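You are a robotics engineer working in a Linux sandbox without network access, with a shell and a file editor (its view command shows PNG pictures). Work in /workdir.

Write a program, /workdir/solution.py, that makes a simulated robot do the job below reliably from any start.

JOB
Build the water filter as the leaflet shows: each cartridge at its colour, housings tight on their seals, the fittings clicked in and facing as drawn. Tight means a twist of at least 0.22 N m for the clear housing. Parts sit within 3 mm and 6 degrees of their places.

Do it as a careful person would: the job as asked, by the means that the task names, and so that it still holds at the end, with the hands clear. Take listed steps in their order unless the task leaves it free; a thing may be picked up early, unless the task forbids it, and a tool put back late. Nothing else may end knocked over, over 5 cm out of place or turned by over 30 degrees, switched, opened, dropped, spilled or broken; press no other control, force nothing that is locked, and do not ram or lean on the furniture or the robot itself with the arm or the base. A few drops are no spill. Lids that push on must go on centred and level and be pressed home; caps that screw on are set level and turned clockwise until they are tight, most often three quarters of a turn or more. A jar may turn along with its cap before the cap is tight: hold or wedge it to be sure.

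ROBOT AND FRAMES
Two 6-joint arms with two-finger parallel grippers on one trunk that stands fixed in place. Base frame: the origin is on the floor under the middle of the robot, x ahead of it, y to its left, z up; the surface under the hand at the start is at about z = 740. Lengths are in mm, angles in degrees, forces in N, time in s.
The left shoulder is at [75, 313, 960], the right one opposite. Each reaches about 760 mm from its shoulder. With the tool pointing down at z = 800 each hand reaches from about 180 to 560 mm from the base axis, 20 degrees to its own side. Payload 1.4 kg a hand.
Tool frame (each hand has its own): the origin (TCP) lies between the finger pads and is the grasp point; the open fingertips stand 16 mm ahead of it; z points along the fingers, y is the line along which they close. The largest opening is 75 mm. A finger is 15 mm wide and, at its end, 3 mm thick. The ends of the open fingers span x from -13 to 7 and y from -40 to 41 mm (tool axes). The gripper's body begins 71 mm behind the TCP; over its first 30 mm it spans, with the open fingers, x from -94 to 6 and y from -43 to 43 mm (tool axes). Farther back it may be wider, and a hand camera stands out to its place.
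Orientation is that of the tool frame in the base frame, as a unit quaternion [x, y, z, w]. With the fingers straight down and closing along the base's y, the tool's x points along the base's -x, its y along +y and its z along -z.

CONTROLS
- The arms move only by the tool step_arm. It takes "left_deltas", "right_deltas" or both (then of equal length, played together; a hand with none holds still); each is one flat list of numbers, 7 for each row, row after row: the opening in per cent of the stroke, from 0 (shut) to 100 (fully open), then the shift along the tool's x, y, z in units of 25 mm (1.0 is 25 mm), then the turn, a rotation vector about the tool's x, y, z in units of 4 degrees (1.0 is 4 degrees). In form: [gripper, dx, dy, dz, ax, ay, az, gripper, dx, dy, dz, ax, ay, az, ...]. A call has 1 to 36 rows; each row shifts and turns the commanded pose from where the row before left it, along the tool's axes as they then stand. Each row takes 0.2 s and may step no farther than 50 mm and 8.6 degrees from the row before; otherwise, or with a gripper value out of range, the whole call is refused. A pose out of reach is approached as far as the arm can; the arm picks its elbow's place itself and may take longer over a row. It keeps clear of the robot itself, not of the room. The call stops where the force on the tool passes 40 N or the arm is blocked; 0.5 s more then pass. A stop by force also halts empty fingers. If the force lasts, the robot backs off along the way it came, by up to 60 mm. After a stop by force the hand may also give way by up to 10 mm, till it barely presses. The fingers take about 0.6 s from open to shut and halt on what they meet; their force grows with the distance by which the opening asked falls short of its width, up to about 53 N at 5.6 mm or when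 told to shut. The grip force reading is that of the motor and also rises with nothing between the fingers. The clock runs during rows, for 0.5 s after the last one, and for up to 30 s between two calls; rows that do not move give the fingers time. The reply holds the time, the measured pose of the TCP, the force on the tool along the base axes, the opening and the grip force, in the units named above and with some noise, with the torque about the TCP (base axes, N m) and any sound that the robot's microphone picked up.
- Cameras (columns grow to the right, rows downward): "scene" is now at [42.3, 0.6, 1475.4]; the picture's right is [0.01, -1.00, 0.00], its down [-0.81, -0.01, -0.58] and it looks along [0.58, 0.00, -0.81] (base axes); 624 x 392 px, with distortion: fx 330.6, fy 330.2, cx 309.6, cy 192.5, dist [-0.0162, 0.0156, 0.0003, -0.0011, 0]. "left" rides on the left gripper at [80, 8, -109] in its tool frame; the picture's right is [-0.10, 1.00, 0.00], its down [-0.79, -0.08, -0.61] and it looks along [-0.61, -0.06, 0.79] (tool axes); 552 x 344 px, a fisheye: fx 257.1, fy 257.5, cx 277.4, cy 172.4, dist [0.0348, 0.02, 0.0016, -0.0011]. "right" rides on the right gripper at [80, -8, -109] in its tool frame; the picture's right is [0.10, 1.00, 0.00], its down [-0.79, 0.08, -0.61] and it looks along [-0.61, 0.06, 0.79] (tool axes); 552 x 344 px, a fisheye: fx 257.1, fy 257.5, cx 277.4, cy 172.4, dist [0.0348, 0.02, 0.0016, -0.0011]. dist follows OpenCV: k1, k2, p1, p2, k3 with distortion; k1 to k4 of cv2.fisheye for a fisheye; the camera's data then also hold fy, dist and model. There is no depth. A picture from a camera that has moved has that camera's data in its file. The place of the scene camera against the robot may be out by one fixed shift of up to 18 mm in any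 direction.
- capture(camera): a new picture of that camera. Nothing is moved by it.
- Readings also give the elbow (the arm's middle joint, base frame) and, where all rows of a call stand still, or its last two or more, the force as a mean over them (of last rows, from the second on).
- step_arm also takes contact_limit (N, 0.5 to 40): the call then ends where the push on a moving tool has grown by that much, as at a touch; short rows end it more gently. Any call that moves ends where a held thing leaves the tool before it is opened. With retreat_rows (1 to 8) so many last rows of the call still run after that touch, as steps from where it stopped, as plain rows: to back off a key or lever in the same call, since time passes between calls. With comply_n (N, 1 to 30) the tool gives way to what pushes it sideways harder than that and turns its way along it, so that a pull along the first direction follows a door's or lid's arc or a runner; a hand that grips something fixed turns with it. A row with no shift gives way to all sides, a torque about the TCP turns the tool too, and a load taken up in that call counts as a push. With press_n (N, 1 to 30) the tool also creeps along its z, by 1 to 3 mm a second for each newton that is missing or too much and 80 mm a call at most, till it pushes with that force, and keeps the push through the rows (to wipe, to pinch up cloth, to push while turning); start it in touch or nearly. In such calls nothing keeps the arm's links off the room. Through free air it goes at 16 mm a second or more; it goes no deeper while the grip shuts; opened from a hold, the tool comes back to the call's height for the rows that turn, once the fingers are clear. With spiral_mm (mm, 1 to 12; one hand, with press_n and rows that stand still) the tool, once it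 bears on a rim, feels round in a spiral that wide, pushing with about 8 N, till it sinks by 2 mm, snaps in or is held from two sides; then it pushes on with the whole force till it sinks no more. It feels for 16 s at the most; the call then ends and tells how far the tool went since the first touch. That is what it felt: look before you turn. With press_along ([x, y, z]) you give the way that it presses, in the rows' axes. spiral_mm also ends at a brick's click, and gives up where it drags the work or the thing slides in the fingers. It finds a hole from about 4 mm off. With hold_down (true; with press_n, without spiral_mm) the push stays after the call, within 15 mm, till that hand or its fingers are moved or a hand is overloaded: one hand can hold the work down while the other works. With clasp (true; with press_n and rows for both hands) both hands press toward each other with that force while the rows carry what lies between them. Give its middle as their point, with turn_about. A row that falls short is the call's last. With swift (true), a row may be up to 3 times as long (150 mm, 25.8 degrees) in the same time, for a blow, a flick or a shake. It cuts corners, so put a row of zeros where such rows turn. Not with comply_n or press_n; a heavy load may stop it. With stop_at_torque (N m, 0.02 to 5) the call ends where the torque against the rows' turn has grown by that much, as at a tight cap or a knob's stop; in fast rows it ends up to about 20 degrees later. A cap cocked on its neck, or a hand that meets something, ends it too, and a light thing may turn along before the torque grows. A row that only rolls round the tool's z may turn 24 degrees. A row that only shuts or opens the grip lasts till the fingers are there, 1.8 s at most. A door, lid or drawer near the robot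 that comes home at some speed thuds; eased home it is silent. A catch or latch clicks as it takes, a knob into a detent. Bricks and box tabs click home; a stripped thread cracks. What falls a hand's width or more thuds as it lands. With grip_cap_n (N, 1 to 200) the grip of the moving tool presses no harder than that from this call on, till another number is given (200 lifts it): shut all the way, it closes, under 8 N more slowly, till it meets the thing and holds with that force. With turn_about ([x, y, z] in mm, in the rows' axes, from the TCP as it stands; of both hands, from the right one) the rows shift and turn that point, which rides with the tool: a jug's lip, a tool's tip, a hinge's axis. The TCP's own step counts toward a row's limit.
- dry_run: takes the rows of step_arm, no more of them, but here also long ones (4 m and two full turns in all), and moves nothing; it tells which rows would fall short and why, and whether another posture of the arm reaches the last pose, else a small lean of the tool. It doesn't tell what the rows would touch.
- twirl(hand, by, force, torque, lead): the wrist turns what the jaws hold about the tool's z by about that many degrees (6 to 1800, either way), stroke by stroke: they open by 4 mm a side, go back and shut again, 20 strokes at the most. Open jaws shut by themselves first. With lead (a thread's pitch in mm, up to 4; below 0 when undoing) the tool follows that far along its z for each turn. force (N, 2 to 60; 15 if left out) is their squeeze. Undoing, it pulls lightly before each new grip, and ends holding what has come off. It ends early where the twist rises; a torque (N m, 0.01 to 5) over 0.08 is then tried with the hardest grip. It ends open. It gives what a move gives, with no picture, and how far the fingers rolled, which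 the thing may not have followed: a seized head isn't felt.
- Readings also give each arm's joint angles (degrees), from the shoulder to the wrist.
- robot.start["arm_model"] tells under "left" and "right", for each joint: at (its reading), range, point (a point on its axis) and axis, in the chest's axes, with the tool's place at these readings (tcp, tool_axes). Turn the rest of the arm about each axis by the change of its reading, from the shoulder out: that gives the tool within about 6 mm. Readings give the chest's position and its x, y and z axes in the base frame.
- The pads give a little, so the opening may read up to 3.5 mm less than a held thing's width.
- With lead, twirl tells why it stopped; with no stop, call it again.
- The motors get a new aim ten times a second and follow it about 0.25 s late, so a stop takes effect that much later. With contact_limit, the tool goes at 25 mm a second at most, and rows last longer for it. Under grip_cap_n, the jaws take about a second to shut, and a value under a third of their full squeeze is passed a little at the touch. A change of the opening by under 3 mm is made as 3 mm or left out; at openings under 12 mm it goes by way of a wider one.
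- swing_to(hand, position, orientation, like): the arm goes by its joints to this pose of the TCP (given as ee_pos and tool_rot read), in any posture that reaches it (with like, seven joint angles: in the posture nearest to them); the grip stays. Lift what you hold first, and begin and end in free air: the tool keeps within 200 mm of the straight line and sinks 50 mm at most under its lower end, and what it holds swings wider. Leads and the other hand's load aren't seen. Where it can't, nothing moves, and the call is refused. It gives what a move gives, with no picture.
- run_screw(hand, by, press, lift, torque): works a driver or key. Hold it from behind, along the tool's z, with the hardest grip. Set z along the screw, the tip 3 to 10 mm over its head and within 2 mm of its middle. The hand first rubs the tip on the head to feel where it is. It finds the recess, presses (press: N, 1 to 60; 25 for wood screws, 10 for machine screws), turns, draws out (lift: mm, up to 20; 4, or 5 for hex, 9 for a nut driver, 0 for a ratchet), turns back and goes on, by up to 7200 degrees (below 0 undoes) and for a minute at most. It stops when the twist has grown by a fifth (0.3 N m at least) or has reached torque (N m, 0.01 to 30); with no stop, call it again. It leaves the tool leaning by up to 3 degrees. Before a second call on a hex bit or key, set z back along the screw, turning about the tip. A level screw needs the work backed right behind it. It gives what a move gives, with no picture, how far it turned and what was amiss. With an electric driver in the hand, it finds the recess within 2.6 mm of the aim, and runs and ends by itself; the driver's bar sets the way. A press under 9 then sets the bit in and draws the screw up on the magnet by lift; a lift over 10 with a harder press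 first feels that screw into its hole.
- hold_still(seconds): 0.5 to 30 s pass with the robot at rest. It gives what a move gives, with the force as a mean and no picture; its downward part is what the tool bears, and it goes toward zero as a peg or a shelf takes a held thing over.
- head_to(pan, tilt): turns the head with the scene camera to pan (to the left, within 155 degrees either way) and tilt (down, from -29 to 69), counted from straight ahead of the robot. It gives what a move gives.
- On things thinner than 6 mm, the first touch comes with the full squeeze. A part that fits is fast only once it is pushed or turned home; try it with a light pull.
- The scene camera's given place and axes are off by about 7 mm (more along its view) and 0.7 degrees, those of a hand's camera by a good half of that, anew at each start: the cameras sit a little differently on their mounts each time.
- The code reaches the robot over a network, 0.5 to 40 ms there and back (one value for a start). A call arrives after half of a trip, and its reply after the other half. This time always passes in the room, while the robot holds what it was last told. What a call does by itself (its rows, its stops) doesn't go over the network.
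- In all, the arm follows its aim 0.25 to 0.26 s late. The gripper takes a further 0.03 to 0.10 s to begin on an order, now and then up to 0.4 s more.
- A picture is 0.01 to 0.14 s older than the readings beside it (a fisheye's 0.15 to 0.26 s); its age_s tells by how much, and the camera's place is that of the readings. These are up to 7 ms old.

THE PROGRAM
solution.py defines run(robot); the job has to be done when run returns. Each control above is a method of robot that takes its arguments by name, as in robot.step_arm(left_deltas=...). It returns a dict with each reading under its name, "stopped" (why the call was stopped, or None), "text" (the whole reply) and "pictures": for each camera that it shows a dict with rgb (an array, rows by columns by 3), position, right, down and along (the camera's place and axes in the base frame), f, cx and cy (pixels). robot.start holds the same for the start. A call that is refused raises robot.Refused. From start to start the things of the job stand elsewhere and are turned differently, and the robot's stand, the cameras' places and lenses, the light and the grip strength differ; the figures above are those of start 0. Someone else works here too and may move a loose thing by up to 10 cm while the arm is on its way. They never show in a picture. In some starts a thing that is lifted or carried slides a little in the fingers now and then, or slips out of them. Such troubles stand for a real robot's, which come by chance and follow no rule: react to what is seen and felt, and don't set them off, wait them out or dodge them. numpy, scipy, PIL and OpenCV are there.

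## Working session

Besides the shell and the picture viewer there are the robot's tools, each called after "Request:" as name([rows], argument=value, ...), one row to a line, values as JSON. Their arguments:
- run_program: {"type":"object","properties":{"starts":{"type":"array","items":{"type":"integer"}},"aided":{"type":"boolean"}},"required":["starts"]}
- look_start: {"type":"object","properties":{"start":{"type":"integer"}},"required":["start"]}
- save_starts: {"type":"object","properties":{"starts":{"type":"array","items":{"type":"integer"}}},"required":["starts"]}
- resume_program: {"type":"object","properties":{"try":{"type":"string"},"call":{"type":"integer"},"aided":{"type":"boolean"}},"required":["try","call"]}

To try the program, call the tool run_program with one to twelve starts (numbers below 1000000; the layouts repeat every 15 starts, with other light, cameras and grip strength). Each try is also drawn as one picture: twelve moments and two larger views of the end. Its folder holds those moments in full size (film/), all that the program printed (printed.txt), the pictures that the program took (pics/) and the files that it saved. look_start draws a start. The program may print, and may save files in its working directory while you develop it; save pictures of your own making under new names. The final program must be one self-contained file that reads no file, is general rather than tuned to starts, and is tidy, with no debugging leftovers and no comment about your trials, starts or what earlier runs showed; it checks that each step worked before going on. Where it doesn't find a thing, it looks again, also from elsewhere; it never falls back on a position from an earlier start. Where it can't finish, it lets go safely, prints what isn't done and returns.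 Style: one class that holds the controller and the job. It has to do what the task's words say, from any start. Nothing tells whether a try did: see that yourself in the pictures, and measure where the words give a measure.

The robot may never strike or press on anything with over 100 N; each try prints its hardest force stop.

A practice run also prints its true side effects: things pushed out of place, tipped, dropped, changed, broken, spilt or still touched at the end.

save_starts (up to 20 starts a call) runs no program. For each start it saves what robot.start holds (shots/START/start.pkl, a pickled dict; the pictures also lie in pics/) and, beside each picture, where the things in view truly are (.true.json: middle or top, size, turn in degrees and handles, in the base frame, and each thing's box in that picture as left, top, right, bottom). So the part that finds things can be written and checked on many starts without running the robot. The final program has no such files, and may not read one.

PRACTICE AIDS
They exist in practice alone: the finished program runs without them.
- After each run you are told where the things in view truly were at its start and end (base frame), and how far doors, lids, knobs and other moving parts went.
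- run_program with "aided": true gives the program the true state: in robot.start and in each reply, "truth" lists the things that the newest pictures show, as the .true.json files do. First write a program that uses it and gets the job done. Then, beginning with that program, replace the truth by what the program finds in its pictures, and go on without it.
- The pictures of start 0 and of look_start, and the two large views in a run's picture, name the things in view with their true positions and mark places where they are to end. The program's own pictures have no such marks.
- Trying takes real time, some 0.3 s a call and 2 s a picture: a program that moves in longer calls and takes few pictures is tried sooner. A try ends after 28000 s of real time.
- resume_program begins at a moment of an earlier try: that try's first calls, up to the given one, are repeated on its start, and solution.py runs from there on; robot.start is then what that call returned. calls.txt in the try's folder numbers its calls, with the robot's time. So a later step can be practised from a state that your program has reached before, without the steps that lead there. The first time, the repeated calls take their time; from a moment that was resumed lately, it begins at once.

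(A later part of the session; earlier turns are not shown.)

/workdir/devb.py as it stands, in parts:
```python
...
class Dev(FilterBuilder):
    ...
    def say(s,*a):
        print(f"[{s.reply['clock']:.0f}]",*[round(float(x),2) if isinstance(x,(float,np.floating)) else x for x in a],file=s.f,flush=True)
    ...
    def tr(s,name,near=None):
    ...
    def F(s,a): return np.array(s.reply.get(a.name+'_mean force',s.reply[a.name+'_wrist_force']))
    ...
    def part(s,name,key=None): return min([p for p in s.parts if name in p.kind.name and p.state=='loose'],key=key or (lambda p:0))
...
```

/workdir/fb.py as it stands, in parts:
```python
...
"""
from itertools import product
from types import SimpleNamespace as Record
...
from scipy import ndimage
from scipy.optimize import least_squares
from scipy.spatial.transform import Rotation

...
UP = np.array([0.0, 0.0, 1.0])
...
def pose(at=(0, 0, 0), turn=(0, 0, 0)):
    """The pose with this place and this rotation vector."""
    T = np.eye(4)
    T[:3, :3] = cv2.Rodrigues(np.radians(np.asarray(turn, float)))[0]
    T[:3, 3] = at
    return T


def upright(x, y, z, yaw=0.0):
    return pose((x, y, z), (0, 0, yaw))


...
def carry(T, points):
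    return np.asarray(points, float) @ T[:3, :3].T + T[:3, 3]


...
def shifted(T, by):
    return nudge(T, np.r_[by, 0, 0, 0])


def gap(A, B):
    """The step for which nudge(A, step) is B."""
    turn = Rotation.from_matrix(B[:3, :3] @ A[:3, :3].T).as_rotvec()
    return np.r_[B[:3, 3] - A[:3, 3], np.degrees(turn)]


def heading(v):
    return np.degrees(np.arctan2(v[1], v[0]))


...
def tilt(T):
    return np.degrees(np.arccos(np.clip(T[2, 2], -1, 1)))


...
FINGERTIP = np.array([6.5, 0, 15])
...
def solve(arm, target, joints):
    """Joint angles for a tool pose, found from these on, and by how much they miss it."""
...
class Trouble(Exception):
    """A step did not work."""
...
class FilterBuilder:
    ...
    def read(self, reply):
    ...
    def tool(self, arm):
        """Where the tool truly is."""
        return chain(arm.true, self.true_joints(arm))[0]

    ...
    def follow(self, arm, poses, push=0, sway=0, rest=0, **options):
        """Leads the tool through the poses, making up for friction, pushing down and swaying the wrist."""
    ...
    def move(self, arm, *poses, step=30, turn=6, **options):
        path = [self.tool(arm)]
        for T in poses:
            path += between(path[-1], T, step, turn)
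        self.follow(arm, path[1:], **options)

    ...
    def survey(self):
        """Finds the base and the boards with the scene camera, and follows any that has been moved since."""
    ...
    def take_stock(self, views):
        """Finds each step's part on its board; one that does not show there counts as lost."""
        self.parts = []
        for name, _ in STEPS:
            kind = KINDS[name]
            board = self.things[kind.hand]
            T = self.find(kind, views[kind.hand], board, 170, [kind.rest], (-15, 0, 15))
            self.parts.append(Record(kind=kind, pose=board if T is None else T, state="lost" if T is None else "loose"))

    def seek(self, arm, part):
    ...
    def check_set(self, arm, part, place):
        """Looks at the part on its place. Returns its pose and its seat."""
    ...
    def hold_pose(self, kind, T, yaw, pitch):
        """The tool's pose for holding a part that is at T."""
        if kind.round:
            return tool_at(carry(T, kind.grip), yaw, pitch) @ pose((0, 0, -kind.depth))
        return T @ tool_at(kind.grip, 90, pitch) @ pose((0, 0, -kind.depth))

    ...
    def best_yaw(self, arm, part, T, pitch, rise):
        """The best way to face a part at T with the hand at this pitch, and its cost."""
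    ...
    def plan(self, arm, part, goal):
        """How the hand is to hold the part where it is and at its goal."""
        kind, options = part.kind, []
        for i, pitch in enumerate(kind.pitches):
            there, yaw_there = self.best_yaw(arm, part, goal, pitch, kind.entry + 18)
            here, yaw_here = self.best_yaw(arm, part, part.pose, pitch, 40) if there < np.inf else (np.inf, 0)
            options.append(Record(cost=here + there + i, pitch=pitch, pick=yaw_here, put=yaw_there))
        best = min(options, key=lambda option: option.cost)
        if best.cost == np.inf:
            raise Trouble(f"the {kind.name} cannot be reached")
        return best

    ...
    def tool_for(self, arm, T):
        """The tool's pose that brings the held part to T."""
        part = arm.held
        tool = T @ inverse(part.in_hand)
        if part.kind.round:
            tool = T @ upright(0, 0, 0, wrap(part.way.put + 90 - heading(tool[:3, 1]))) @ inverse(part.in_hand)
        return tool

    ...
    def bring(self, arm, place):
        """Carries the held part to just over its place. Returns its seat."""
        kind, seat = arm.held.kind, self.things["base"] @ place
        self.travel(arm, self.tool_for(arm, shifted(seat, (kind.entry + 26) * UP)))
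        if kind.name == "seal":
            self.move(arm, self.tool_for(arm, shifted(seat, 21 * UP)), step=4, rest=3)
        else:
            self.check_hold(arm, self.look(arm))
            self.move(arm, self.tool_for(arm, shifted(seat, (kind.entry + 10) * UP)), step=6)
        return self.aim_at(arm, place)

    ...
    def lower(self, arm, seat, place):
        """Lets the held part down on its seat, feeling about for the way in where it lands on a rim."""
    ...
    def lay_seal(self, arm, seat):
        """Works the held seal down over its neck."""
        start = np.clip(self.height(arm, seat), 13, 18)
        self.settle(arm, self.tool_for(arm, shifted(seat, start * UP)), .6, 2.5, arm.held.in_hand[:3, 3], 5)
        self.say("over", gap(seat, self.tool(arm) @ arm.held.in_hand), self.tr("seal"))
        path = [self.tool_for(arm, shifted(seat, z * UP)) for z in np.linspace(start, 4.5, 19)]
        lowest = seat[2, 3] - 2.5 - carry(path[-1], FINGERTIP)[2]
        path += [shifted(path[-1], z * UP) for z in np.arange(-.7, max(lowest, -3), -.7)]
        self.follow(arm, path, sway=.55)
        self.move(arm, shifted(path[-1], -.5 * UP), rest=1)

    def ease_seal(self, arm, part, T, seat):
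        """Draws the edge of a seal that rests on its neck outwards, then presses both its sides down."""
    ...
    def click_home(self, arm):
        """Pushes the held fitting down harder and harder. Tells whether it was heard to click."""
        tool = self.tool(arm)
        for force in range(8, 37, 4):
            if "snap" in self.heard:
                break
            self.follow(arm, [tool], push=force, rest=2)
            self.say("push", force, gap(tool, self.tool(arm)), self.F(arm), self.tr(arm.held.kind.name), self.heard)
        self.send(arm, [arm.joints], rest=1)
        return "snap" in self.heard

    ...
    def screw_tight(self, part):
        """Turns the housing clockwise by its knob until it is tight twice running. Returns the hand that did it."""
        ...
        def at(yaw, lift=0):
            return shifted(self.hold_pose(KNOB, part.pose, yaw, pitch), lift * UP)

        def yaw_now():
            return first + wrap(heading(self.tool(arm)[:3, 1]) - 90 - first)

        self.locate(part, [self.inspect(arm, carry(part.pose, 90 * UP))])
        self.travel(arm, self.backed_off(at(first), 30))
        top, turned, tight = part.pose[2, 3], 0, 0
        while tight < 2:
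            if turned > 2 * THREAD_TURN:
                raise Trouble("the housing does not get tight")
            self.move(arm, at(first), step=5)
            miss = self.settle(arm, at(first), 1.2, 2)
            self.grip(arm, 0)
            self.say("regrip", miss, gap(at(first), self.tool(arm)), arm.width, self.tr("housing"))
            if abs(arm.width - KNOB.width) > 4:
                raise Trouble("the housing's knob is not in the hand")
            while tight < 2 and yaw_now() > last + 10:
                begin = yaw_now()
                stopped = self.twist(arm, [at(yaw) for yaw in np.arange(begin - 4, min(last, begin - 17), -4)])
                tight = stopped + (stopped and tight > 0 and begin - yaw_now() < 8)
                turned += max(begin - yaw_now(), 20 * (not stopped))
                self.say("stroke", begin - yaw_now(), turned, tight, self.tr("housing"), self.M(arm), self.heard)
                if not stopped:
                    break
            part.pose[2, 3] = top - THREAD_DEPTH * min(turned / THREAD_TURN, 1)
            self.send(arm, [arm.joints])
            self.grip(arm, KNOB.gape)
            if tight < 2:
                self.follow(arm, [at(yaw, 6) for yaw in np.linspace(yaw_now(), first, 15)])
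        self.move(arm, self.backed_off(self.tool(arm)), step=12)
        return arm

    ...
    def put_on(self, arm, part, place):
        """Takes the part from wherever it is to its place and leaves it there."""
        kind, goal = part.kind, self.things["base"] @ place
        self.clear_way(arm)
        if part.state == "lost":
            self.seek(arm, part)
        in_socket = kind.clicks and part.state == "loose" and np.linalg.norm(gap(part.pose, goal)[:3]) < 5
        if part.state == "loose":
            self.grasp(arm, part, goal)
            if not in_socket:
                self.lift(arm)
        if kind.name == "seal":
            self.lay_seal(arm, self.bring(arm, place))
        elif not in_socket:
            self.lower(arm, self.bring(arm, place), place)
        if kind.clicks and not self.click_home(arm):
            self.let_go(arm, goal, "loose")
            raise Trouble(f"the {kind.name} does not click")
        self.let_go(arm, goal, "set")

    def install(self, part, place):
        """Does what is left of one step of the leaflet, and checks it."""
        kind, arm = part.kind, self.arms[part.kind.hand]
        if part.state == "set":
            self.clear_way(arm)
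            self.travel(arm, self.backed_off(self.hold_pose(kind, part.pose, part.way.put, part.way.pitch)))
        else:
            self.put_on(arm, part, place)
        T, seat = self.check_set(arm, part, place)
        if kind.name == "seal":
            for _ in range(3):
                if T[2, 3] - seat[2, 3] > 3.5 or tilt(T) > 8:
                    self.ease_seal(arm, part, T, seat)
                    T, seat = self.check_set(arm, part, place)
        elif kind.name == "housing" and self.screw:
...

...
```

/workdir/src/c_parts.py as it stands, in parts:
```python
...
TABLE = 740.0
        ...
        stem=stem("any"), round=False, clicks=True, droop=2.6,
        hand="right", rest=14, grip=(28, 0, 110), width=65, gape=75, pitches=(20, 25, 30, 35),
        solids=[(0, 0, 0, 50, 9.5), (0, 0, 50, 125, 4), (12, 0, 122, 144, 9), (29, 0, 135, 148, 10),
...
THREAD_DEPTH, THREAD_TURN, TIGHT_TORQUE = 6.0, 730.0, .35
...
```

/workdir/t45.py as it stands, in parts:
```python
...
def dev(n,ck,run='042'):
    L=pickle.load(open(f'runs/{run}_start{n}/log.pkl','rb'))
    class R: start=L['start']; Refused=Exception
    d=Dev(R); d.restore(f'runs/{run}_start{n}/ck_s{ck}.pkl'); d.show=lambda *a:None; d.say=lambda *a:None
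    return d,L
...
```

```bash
            T, seat = self.check_set(self.screw_tight(part), part, place @ pose(-THREAD_DEPTH * UP))
        if T[2, 3] - seat[2, 3] > 4.5 or (not kind.round and abs(gap(seat, T)[5]) > 7):
            raise Trouble(f"the {kind.name} does not sit as drawn")
        self.say("DONE", kind.name, self.tr(kind.name), self.heard)

    def withdraw(self, arm):
        """Takes the hand up and aside, with its part if it still has it."""
        self.relax(arm)
        self.send(arm, [], rest=3)
        part = arm.held
        if part and not self.holds(arm):
            part.pose, part.state, arm.held = self.tool(arm) @ part.in_hand, "lost", None
            self.grip(arm, part.kind.gape)
        elif not part and arm.opening < 50:
            self.grip(arm, KNOB.gape)
        tool = self.tool(arm)
        self.move(arm, self.highest(arm, tool, min(tool[2, 3] + 120, TABLE + 260)), step=8)
        self.park(arm)

    def persist(self, action, *arguments):
        """Tries the action again and again, each time from a fresh look with the hands aside."""
        for attempt in range(TRIES):
            try:
                if attempt:
                    for arm in self.arms.values():
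                        self.withdraw(arm)
                    self.survey()
                return action(*arguments)
            except (Trouble, self.robot.Refused) as why:
                trouble = Trouble(why)
                self.say("TROUBLE", why)
        raise trouble

    def finish(self):
        """Puts a part that is still held back where it was taken, and the hands aside."""
        for arm in self.arms.values():
            if arm.held and self.holds(arm):
                arm.held.way.put, origin = arm.held.way.pick, arm.held.origin
                self.travel(arm, self.tool_for(arm, shifted(origin, 35 * UP)))
                self.sink(arm, self.tool(arm), self.height(arm, origin))
                self.let_go(arm, origin, "loose")
            self.withdraw(arm)

    def next_part(self, name):
        """The part of this kind to take next: the one nearest to the middle."""
        return min((part for part in self.parts if part.kind.name == name and part.state != "set"),
                   key=lambda part: (part.state == "lost", abs(part.pose[1, 3])))

    def build(self):
        todo = list(STEPS)
        try:
            self.persist(self.get_bearings)
            self.checkpoint("s0")
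            while todo:
                name, place = todo[0]
                self.heard = ""
                self.persist(self.install, self.next_part(name), pose(place))
                del todo[0]
                self.checkpoint(f"s{len(STEPS) - len(todo)}")
        except Trouble as why:
            print(f"Stopped because {why}. Not done: {', '.join(name for name, _ in todo)}.")
        try:
            self.persist(self.finish)
        except Trouble as why:
            print(f"The hands are not clear because {why}.")
E
./build.sh; python -c "import fb"; python t28.py
```

```text
0|se p30 c0 j65|se p30 c0 j90|se p30 c0 j106|or p40 c1 j75|bl p40 c0 j97|wh p40 c0 j112|ho p55 c10 j80|ho p45 c8 j82|ho p40 c0 j88|sp p35 c3 j74|el p30 c20 j105|wh p40 c16 j108|ga p40 c12 j128
1|se p30 c0 j62|se p30 c0 j85|se p30 c0 j100|or p40 c0 j73|bl p40 c0 j93|wh p40 c0 j106|ho p55 c9 j82|ho p40 c5 j83|ho p40 c1 j99|sp p25 c1 j74|el p30 c20 j97|wh p40 c15 j120|ga p40 c12 j123
2|se p30 c0 j69|se p30 c0 j81|se p30 c0 j88|or p40 c0 j79|bl p40 c0 j90|wh p40 c0 j95|ho p55 c8 j79|ho p40 c4 j82|ho p40 c0 j103|sp p20 c0 j82|el p30 c20 j74|wh p40 c15 j125|ga p40 c12 j109
3|se p30 c2 j69|se p30 c1 j89|se p30 c0 j101|or p40 c0 j79|bl p40 c0 j96|wh p40 c0 j107|ho p45 c4 j82|ho p40 c5 j95|ho p40 c0 j111|sp p20 c0 j85|el p30 c20 j97|wh p40 c14 j132|ga p40 c12 j124
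4|se p40 c5 j71|se p30 c0 j71|se p30 c0 j84|or p45 c2 j72|bl p40 c0 j81|wh p40 c0 j92|ho p50 c14 j67|ho p45 c7 j83|ho p40 c0 j95|sp p25 c1 j72|el p30 c20 j76|wh p40 c14 j118|ga p40 c12 j109
5|se p40 c4 j67|se p30 c0 j72|se p30 c0 j89|or p45 c1 j68|bl p40 c0 j82|wh p40 c0 j97|ho p55 c10 j80|ho p45 c7 j87|ho p40 c0 j95|sp p25 c1 j66|el p30 c20 j86|wh p40 c14 j115|ga p40 c12 j114
6|se p40 c5 j72|se p30 c2 j77|se p30 c1 j94|or p40 c0 j64|bl p40 c0 j86|wh p40 c0 j101|ho p50 c9 j80|ho p40 c6 j83|ho p40 c0 j98|sp p25 c1 j71|el p30 c20 j91|wh p40 c13 j119|ga p40 c12 j118
7|se p40 c4 j71|se p30 c0 j78|se p30 c0 j96|or p45 c1 j72|bl p40 c0 j87|wh p40 c0 j103|ho p50 c9 j81|ho p40 c6 j83|ho p40 c0 j96|sp p25 c1 j65|el p30 c20 j95|wh p40 c17 j116|ga p40 c12 j120
8|se p30 c0 j75|se p30 c0 j93|se p30 c0 j105|or p40 c0 j84|bl p40 c0 j100|wh p40 c0 j111|ho p50 c7 j82|ho p40 c6 j90|ho p40 c0 j107|sp p20 c0 j81|el p30 c20 j99|wh p40 c17 j129|ga p40 c12 j126
9|se p30 c2 j61|se p20 c1 j67|se p30 c0 j102|or p40 c0 j73|bl p40 c0 j93|wh p40 c0 j108|ho p50 c8 j82|ho p40 c6 j88|ho p40 c0 j103|sp p20 c0 j69|el p30 c20 j99|wh p40 c12 j123|ga p40 c12 j124
10|se p30 c0 j73|se p30 c0 j90|se p30 c0 j101|or p40 c0 j82|bl p40 c0 j97|wh p40 c0 j107|ho p50 c7 j81|ho p40 c6 j88|ho p40 c0 j106|sp p20 c0 j80|el p30 c20 j95|wh p40 c17 j127|ga p40 c12 j123
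11|se p40 c6 j72|se p30 c2 j79|se p30 c0 j97|or p40 c1 j63|bl p40 c0 j87|wh p40 c0 j103|ho p50 c7 j81|ho p40 c5 j86|ho p40 c0 j100|sp p25 c1 j71|el p30 c20 j95|wh p40 c16 j119|ga p40 c12 j120
12|se p40 c2 j76|se p30 c0 j81|se p30 c0 j98|or p40 c0 j68|bl p40 c0 j90|wh p40 c0 j104|ho p50 c7 j80|ho p40 c6 j86|ho p40 c0 j101|sp p20 c0 j65|el p30 c20 j96|wh p40 c13 j121|ga p40 c12 j121
13|se p30 c0 j74|se p30 c0 j94|se p30 c0 j107|or p40 c0 j83|bl p40 c0 j101|wh p40 c0 j113|ho p50 c10 j73|ho p45 c8 j86|ho p40 c0 j96|sp p25 c1 j71|el p30 c20 j104|wh p40 c17 j117|ga p40 c12 j129
14|se p40 c2 j78|se p30 c0 j81|se p30 c0 j94|or p40 c0 j70|bl p40 c0 j89|wh p40 c0 j101|ho p55 c12 j78|ho p45 c7 j84|ho p40 c0 j94|sp p25 c1 j70|el p30 c20 j89|wh p40 c16 j116|ga p40 c12 j118
```

```bash
cd /workdir && python - <<'E'
p='src/n_job.py'; s=open(p).read()
def rep(a,b):
    global s
    assert s.count(a)==1,(s.count(a),a); s=s.replace(a,b)
rep('''        path = [self.tool_for(arm, shifted(seat, z * UP)) for z in np.linspace(start, 4.5, 19)]
        lowest = seat[2, 3] - 2.5 - carry(path[-1], FINGERTIP)[2]
        path += [shifted(path[-1], z * UP) for z in np.arange(-.7, max(lowest, -3), -.7)]
        self.follow(arm, path, sway=.55)
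        self.move(arm, shifted(path[-1], -.5 * UP), rest=1)
''','''        self.follow(arm, [self.tool_for(arm, shifted(seat, z * UP)) for z in np.linspace(start, 4.5, 19)], sway=.55)
        self.move(arm, self.tool_for(arm, shifted(seat, 4 * UP)), rest=1)
''')
rep('(kind.entry + 10) * UP','(kind.entry + 13) * UP')
rep('pitch, kind.entry + 18)','pitch, kind.entry + 22)')
rep('''        for force in range(8, 37, 4):
            if "snap" in self.heard:
                break
            self.follow(arm, [tool], push=force, rest=2)
            self.say("push", force, gap(tool, self.tool(arm)), self.F(arm), self.tr(arm.held.kind.name), self.heard)
''','''        with suppress(Stopped):
            for force in range(8, 37, 4):
                if "snap" not in self.heard:
                    self.follow(arm, [tool], push=force, rest=2)
                    self.say("push", force, gap(tool, self.tool(arm)), self.F(arm), self.tr(arm.held.kind.name), self.heard)
''')
rep('''        top, turned, tight = part.pose[2, 3], 0, 0
        while tight < 2:
            if turned > 2 * THREAD_TURN:
''','''        tight, most = 0, part.turned + 2 * THREAD_TURN
        while tight < 2:
            if part.turned > most:
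''')
rep('''                turned += max(begin - yaw_now(), 20 * (not stopped))
                self.say("stroke", begin - yaw_now(), turned, tight''','''                part.turned += max(begin - yaw_now(), 20 * (not stopped))
                self.say("stroke", begin - yaw_now(), part.turned, tight''')
rep('''            part.pose[2, 3] = top - THREAD_DEPTH * min(turned / THREAD_TURN, 1)
''','''            part.pose[2, 3] = top - THREAD_DEPTH * min(part.turned / THREAD_TURN, 1)
''')
rep('''        tight, most = 0,''','''        top = part.pose[2, 3] + THREAD_DEPTH * min(part.turned / THREAD_TURN, 1)
        tight, most = 0,''')
rep('''            self.parts.append(Record(kind=kind, pose=board if T is None else T, state="lost" if T is None else "loose"))
''','''            T, state = (board, "lost") if T is None else (T, "loose")
            self.parts.append(Record(kind=kind, pose=T, state=state, turned=0))
''')
rep('''            for _ in range(3):
                if T[2, 3] - seat[2, 3] > 3.5 or tilt(T) > 8:
                    self.ease_seal(arm, part, T, seat)
                    T, seat = self.check_set(arm, part, place)
        elif kind.name == "housing" and self.screw:
            T, seat = self.check_set(self.screw_tight(part), part, place @ pose(-THREAD_DEPTH * UP))
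        if T[2, 3] - seat[2, 3] > 4.5 or (not kind.round and abs(gap(seat, T)[5]) > 7):
            raise Trouble(f"the {kind.name} does not sit as drawn")
''','''            for _ in range(2):
                if T[2, 3] - seat[2, 3] > 3.5 or tilt(T) > 8:
                    self.ease_seal(arm, part, T, seat)
                    T, seat = self.check_set(arm, part, place)
        elif kind.name == "housing" and self.screw:
            T, seat = self.check_set(self.screw_tight(part), part, place @ pose(-THREAD_DEPTH * UP))
        if T[2, 3] - seat[2, 3] > 4.5 and part.turned < .75 * THREAD_TURN:
            raise Trouble(f"the {kind.name} is not all the way down")
        if not kind.round and abs(gap(seat, T)[5]) > 6:
            part.pose, part.state = T, "loose"
            raise Trouble(f"the {kind.name} does not face as drawn")
''')
rep('''        elif not in_socket:
            self.lower(arm, self.bring(arm, place), place)
''','''        elif in_socket:
            self.move(arm, self.tool_for(arm, upright(*part.pose[:3, 3], heading(goal[:3, 0]))), turn=1)
        else:
            self.lower(arm, self.bring(arm, place), place)
''')
open(p,'w').write(s)
p='src/a_geo.py'; s=open(p).read()
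rep('from itertools','from contextlib import suppress\nfrom itertools'); rep('from scipy.optimize import least_squares\n','')
open(p,'w').write(s)
p='src/c_parts.py'; s=open(p).read()
rep('pitches=(20, 25, 30, 35)','pitches=(20, 25)')
open(p,'w').write(s)
E
./build.sh; grep -n least_sq fb.py
cat > t51.py <<'E'
from t45 import *
import time
for n in (0,1,2,4,5,6,8,9,10,12):
    d,L=dev(n,9); part=d.part('spout'); arm=d.arms['right']; goal=d.things['base']@pose((160,30,34)); out=[]
    for p in (15,20,25,30):
        T=d.hold_pose(part.kind,goal,0,p)
        out.append((p,round(solve(arm.true,T,np.array([0,35,80,20,90,0.]))[0][2]),round(d.best_yaw(arm,part,goal,p,34)[0],1),round(d.best_yaw(arm,part,part.pose,p,40)[0],1)))
    print(n,np.array(out).tolist())
for n in (0,2,4,9):
    d,L=dev(n,13); d.surveyed={}; d.say=lambda *a:print('  ',*a); first=[e for e in L['log'] if e['cam']=='scene']
    d.things={name: upright(480, y, TABLE, -90) for name, y in (("base", 0), ("left", 340), ("right", -340))}; d.parts=[]
    for e in (first[0],first[-1]):
        d.picture=lambda c:e['pic']; t=time.time()
        try: d.survey()
        except AttributeError as x: print('head')
        print(n,time.time()-t)
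E
python t51.py
```

```text
0 [[15.0, 7.0, inf, 0.0], [20.0, 18.0, inf, 0.0], [25.0, 47.0, inf, 0.0], [30.0, 61.0, 3.0, 0.0]]
1 [[15.0, 54.0, 8.0, 0.0], [20.0, 65.0, 0.0, 0.0], [25.0, 75.0, 0.0, 0.0], [30.0, 84.0, 0.0, 0.0]]
2 [[15.0, 71.0, 0.0, 0.0], [20.0, 79.0, 0.0, 0.0], [25.0, 86.0, 0.0, 0.0], [30.0, 93.0, 0.0, 0.0]]
4 [[15.0, 47.0, inf, 0.0], [20.0, 60.0, 3.0, 0.0], [25.0, 70.0, 0.0, 0.0], [30.0, 79.0, 0.0, 0.0]]
5 [[15.0, 40.0, inf, 0.0], [20.0, 56.0, 8.0, 0.0], [25.0, 67.0, 0.0, 0.0], [30.0, 77.0, 0.0, 0.0]]
6 [[15.0, 45.0, inf, 0.0], [20.0, 59.0, 3.0, 0.0], [25.0, 70.0, 0.0, 0.0], [30.0, 79.0, 0.0, 0.0]]
8 [[15.0, 76.0, 0.0, 0.0], [20.0, 84.0, 0.0, 0.0], [25.0, 91.0, 0.0, 0.0], [30.0, 98.0, 0.0, 0.0]]
9 [[15.0, 57.0, 8.0, 0.0], [20.0, 68.0, 0.0, 0.0], [25.0, 77.0, 0.0, 0.0], [30.0, 86.0, 0.0, 0.0]]
10 [[15.0, 71.0, 0.0, 0.0], [20.0, 79.0, 0.0, 0.0], [25.0, 87.0, 0.0, 0.0], [30.0, 94.0, 0.0, 0.0]]
12 [[15.0, 45.0, inf, 0.0], [20.0, 59.0, 3.0, 0.0], [25.0, 70.0, 0.0, 0.0], [30.0, 79.0, 0.0, 0.0]]
   survey base 0.6254334109438197 [12.09 48.89 -0.   -0.    0.   12.54]
   survey left 0.41370398214463555 [-27.5   45.89  -0.    -0.    -0.    -2.36]
   survey right 0.5147801425580152 [-19.14  43.52   0.     0.    -0.    -3.26]
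0 1.9953277111053467
   survey base 0.3485942361262231 [-0.17  2.18 -0.    0.    0.   -0.03]
   survey left 0.49791729621206904 [-7.86 -1.23 -0.   -0.    0.    1.32]
   survey right 0.5074055831469737 [-9.16  7.98 -0.    0.    0.    0.09]
0 2.018767833709717
   survey base 0.7278793988006351 [ 35.82  26.61   0.     0.    -0.   -15.56]
   survey left 0.641962313070602 [-7.96 26.87 -0.   -0.    0.   -0.27]
   survey right 0.6993737169955047 [-23.24  12.74  -0.     0.     0.     0.18]
2 1.9901573657989502
   survey base 0.40981933242299756 [-1.24 -1.08  0.    0.   -0.    0.08]
   survey left 0.7683647611878297 [-0.32 -0.5  -0.   -0.    0.    0.09]
   survey right 0.9246315694350689 [-0.58  0.04 -0.    0.    0.   -0.  ]
2 1.9586989879608154
   survey base 0.7986560450231333 [59.   -2.36 -0.   -0.    0.   -5.92]
   survey left 0.5331899410579909 [-7.61 -6.06 -0.   -0.    0.   -3.57]
   survey right 0.5305074653328257 [  2.44 -25.76  -0.     0.    -0.     2.31]
4 1.9883670806884766
   survey base 0.407776341876519 [-0.51  0.27 -0.    0.    0.    0.17]
   survey left 0.647347983974585 [-4.45 -0.28 -0.   -0.    0.    0.02]
   survey right 0.6088659463492524 [-6.01  1.53 -0.    0.    0.   -0.13]
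4 2.051866054534912
   survey base 0.6424342360975337 [22.05 10.09  0.    0.   -0.    3.04]
   survey left 0.6613681050005228 [-32.89  14.76  -0.    -0.    -0.     0.15]
   survey right 0.7088334054078802 [-14.64 -13.39  -0.     0.     0.    -6.78]
9 2.0301780700683594
   survey base 0.33145451811169396 [-0.77 -1.76  0.   -0.   -0.    0.31]
   survey left 0.7963784416087333 [ 0.12 -0.3  -0.   -0.   -0.   -0.07]
   survey right 0.8832952856945405 [-0.45  0.05 -0.    0.    0.   -0.05]
9 1.9893426895141602
```

```bash
cd /workdir && ls && ls src && wc -l src/*.py && cat build.sh && cat devb.py
```

```text
__pycache__
ba.py
build.sh
bund.py
dbg.py
dev2.py
devb.py
devlib.py
fb.py
geo.py
kin.py
mdl.py
mont.py
off.py
out.txt
pics
plot.py
runs
shots
solution.py
src
start0
t1.py
t10.py
t11.py
t12.py
t13.py
t14.py
t15.py
t16.py
t17.py
t2.py
t20.py
t21.py
t22.py
t23.py
t24.py
t25.py
t26.py
t27.py
t28.py
t29.py
t3.py
t30.py
t31.py
t32.py
t33.py
t34.py
t35.py
t36.py
t4.py
t40.py
t41.py
t42.py
t43.py
t44.py
t45.py
t46.py
t47.py
t48.py
t49.py
t5.py
t50.py
t51.py
t6.py
t7.py
t8.py
t9.py
tmp
vis.py
a_geo.py
b_shape.py
c_parts.py
d_vision.py
e_arm.py
m_class.py
n_job.py
   86 src/a_geo.py
  100 src/b_shape.py
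  104 src/c_parts.py
  156 src/d_vision.py
  180 src/e_arm.py
  305 src/m_class.py
  513 src/n_job.py
 1444 total
#!/bin/bash
cd /workdir; cat src/[a-z]_*.py > fb.py
import importlib, copy, time, traceback
from dbg import *
class Dev(FilterBuilder):
    def __init__(s,robot):
        s.log=[]; s.f=open('out.txt','w'); s.truth=robot.start.get('truth'); s.tag=''; s.shots=[]; s.t0=time.time()
        super().__init__(Counted(robot))
    def say(s,*a):
        print(f"[{s.reply['clock']:.0f}]",*[round(float(x),2) if isinstance(x,(float,np.floating)) else x for x in a],file=s.f,flush=True)
    def picture(s,camera):
        r=s.robot.capture(camera=camera); p=r['pictures'][camera]
        if r.get('truth'): s.truth=r['truth']
        s.log.append(dict(tag=s.tag,cam=camera,pic=p,truth=r.get('truth'),arms={h:dict(joints=a.joints.copy(),way=a.way.copy(),width=a.width,errors=a.errors.copy()) for h,a in s.arms.items()}))
        return p
    def show(s,view,items,name='',sc=2):
        cv2.imwrite(f'v{len(s.log)-1:03d}_{name}.png',paint(view,items,sc))
    def save(s):
        pickle.dump(dict(log=s.log,start=s.robot.start),open('log.pkl','wb'))
    def tr(s,name,near=None):
        "true pose relative to the true base"
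        name={'orange cartridge':'mineral','black cartridge':'carbon','white cartridge':'sediment'}.get(name,name)
        T=s.reply.get('truth') or s.truth
        if not T: return ''
        b=[t for t in T if t['name']=='filter base']; 
        if b: s.tb=b[0]
        B=truthpose(s.tb); c=[t for t in T if name in t['name'] and 'board' not in t['name']]
        return [(carry(inverse(B),t['centre']).round(1).tolist(),t['tilt'],round(wrap(t['yaw']-s.tb['yaw']))) for t in c if np.abs(carry(inverse(B),t['centre'])[0])<215]
    def F(s,a): return np.array(s.reply.get(a.name+'_mean force',s.reply[a.name+'_wrist_force']))
    def sound(s): return [l for l in s.reply['text'].splitlines() if 'sound' in l.lower() or 'heard' in l.lower() or 'click' in l.lower()]
    def part(s,name,key=None): return min([p for p in s.parts if name in p.kind.name and p.state=='loose'],key=key or (lambda p:0))
    def checkpoint(s,name):
        pickle.dump(dict(arms=s.arms,things=s.things,parts=s.parts,sightings=s.sightings,tb=getattr(s,'tb',None),extra=getattr(s,'extra',None)),open(f'ck_{name}.pkl','wb'))
        s.say('CHECKPOINT',name,'calls',s.robot.n)
    def restore(s,path):
        d=pickle.load(open(path,'rb'))
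        for k,v in d.items():
            if v is not None: setattr(s,k,v)
        for p in s.parts: p.kind=KINDS[p.kind.name]
        s.read(s.robot.start)
    def rel(s,name):
        "true (bottom-ish) place relative to the base: nearest to the base"
        return s.tr(name)
class Counted:
    def __init__(s,robot,n=0): s._r=robot; s.n=n; s.start=robot.start; s.Refused=robot.Refused; s.times={}; s.clock=robot.start['clock']
    def __getattr__(s,k):
        f=getattr(s._r,k)
        def g(**kw):
            s.n+=1; t=time.time(); c0=s.clock
            r=f(**kw); s.clock=r.get('clock',c0)
            e=s.times.setdefault(k,[0,0,0]); e[0]+=1; e[1]+=time.time()-t; e[2]+=s.clock-c0
            return r
        return g
def _send(s,arm,aims,rest=0,**o):
    j0=arm.joints.copy(); a0=arm.aim.copy()
    try: FilterBuilder.send(s,arm,aims,rest,**o)
    finally: s.moves.append(dict(hand=arm.name,j0=j0,a0=a0,aims=np.array(aims),j1=arm.joints.copy(),a1=arm.aim.copy(),rest=rest,held=arm.held.kind.name if arm.held else None,tag=s.tag,F=s.reply[arm.name+'_wrist_force'],M=s.reply[arm.name+'_wrist_torque']))
Dev.send=_send; Dev.moves=[]
def _save(s): s.say('TIMES',{k:np.round(v).tolist() for k,v in s.robot.times.items()},'wall',time.time()-s.t0,'cpu',time.process_time()); pickle.dump(dict(log=s.log,start=s.robot.start,moves=s.moves),open('log.pkl','wb'))
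Dev.save=_save
Dev.M=lambda s,a: np.array(s.reply[a.name+'_wrist_torque'])

def _inhand(s,arm,name):
    name={'orange cartridge':'mineral','black cartridge':'carbon','white cartridge':'sediment'}.get(name,name)
    T=s.tool(arm); c=[t for t in (s.reply.get('truth') or []) if name in t['name'] and 'board' not in t['name']]
    if not c: return None
    if not hasattr(s,'frame'):
        tt=s.robot.start['truth']; P=[];Q=[]
        for k,nm in (('base','filter base'),('left','cartridge board'),('right','housing board')):
            for t in tt:
                if t['name']==nm: P.append(t['centre'][:2]); Q.append(s.things[k][:2,3])
        s.frame=np.eye(4)
        if len(P)>1:
            P,Q=np.array(P),np.array(Q); a=complex(*[0,0])+np.sum(((Q-Q.mean(0))@[1,1j])*np.conj((P-P.mean(0))@[1,1j]))
            s.frame=upright(*Q.mean(0),0,np.degrees(np.angle(a)))@upright(*-P.mean(0),0)
    t=min(c,key=lambda t:np.linalg.norm(t['centre']-T[:3,3])); return carry(inverse(T)@s.frame,t['centre']).round(1),t['tilt']
Dev.inhand=_inhand

Dev.screw=True; Dev.sway=.55
def _read(s,reply):
    FilterBuilder.read(s,reply)
    if reply.get('heard'): s.say('HEARD',reply['heard'])
    T=reply.get('truth')
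    if not T: return
    known=s.__dict__.setdefault('known',[])
    held=[a for a in s.arms.values() if a.held]
    for a in held:
        if a.width>a.held.kind.width+6: continue
        r=s.inhand(a,a.held.kind.name)
        if r is None: continue
        p=getattr(a.held,'was',None)
        if p is None or np.linalg.norm(p[0]-r[0])>3.5:
            if p is not None: s.say('SLID',a.held.kind.name,r[0]-p[0],r[1],'tool',s.tool(a)[:3,3].round(),a.width)
            a.held.was=r
    for t in T:
        c=np.array(t['centre']); same=[k for k in known if k['name']==t['name']]
        if same:
            k=min(same,key=lambda k:np.linalg.norm(k['centre']-c)); d=np.linalg.norm(k['centre']-c)
            if d<6: continue
            near=any(np.linalg.norm(c-s.tool(a)[:3,3])<90 for a in held)
            if not near and len(same)>=(3 if t['name'] in('red seal','clear housing') else 1): s.say('MOVED?',t['name'],k['centre'],c,t['tilt'],t['yaw'])
        known.append(dict(name=t['name'],centre=c))
Dev.read=_read
def _steps(s,first,todo=None):
    for i,(name,place) in list(enumerate(STEPS))[first:]:
        if todo and i not in todo: continue
        s.tag=f'step{i}'
        try: s.install(name,pose(place))
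        except Trouble as why:
            s.say('FAILED',i,name,why); s.tag=f'lost{i}'
            arm=s.arms[KINDS[name].hand]; part=arm.held
            if part is None: part=min((p for p in s.parts if p.kind.name==name and p.state=='loose'),key=lambda p:abs(p.pose[1,3]),default=None)
            try:
                s.relax(arm); s.send(arm,[],rest=5); s.grip(arm,75); arm.held=None
                if part: part.state='lost'
                s.move(arm,s.highest(arm,s.tool(arm),1000)); s.park(arm); s.overview()
                nm={'orange cartridge':'mineral','black cartridge':'carbon','white cartridge':'sediment'}.get(name,name)
                s.say('now',[(t['name'],t['centre'],t['tilt'],t['yaw']) for t in s.truth if nm in t['name']])
                if part: s.parts.remove(part)
            except Trouble as why: s.say('FAILED too',why); raise
        s.checkpoint(f's{i+1}')
    for arm in s.arms.values(): s.park(arm)
    s.tag='end'; s.overview()
Dev.steps=_steps
```

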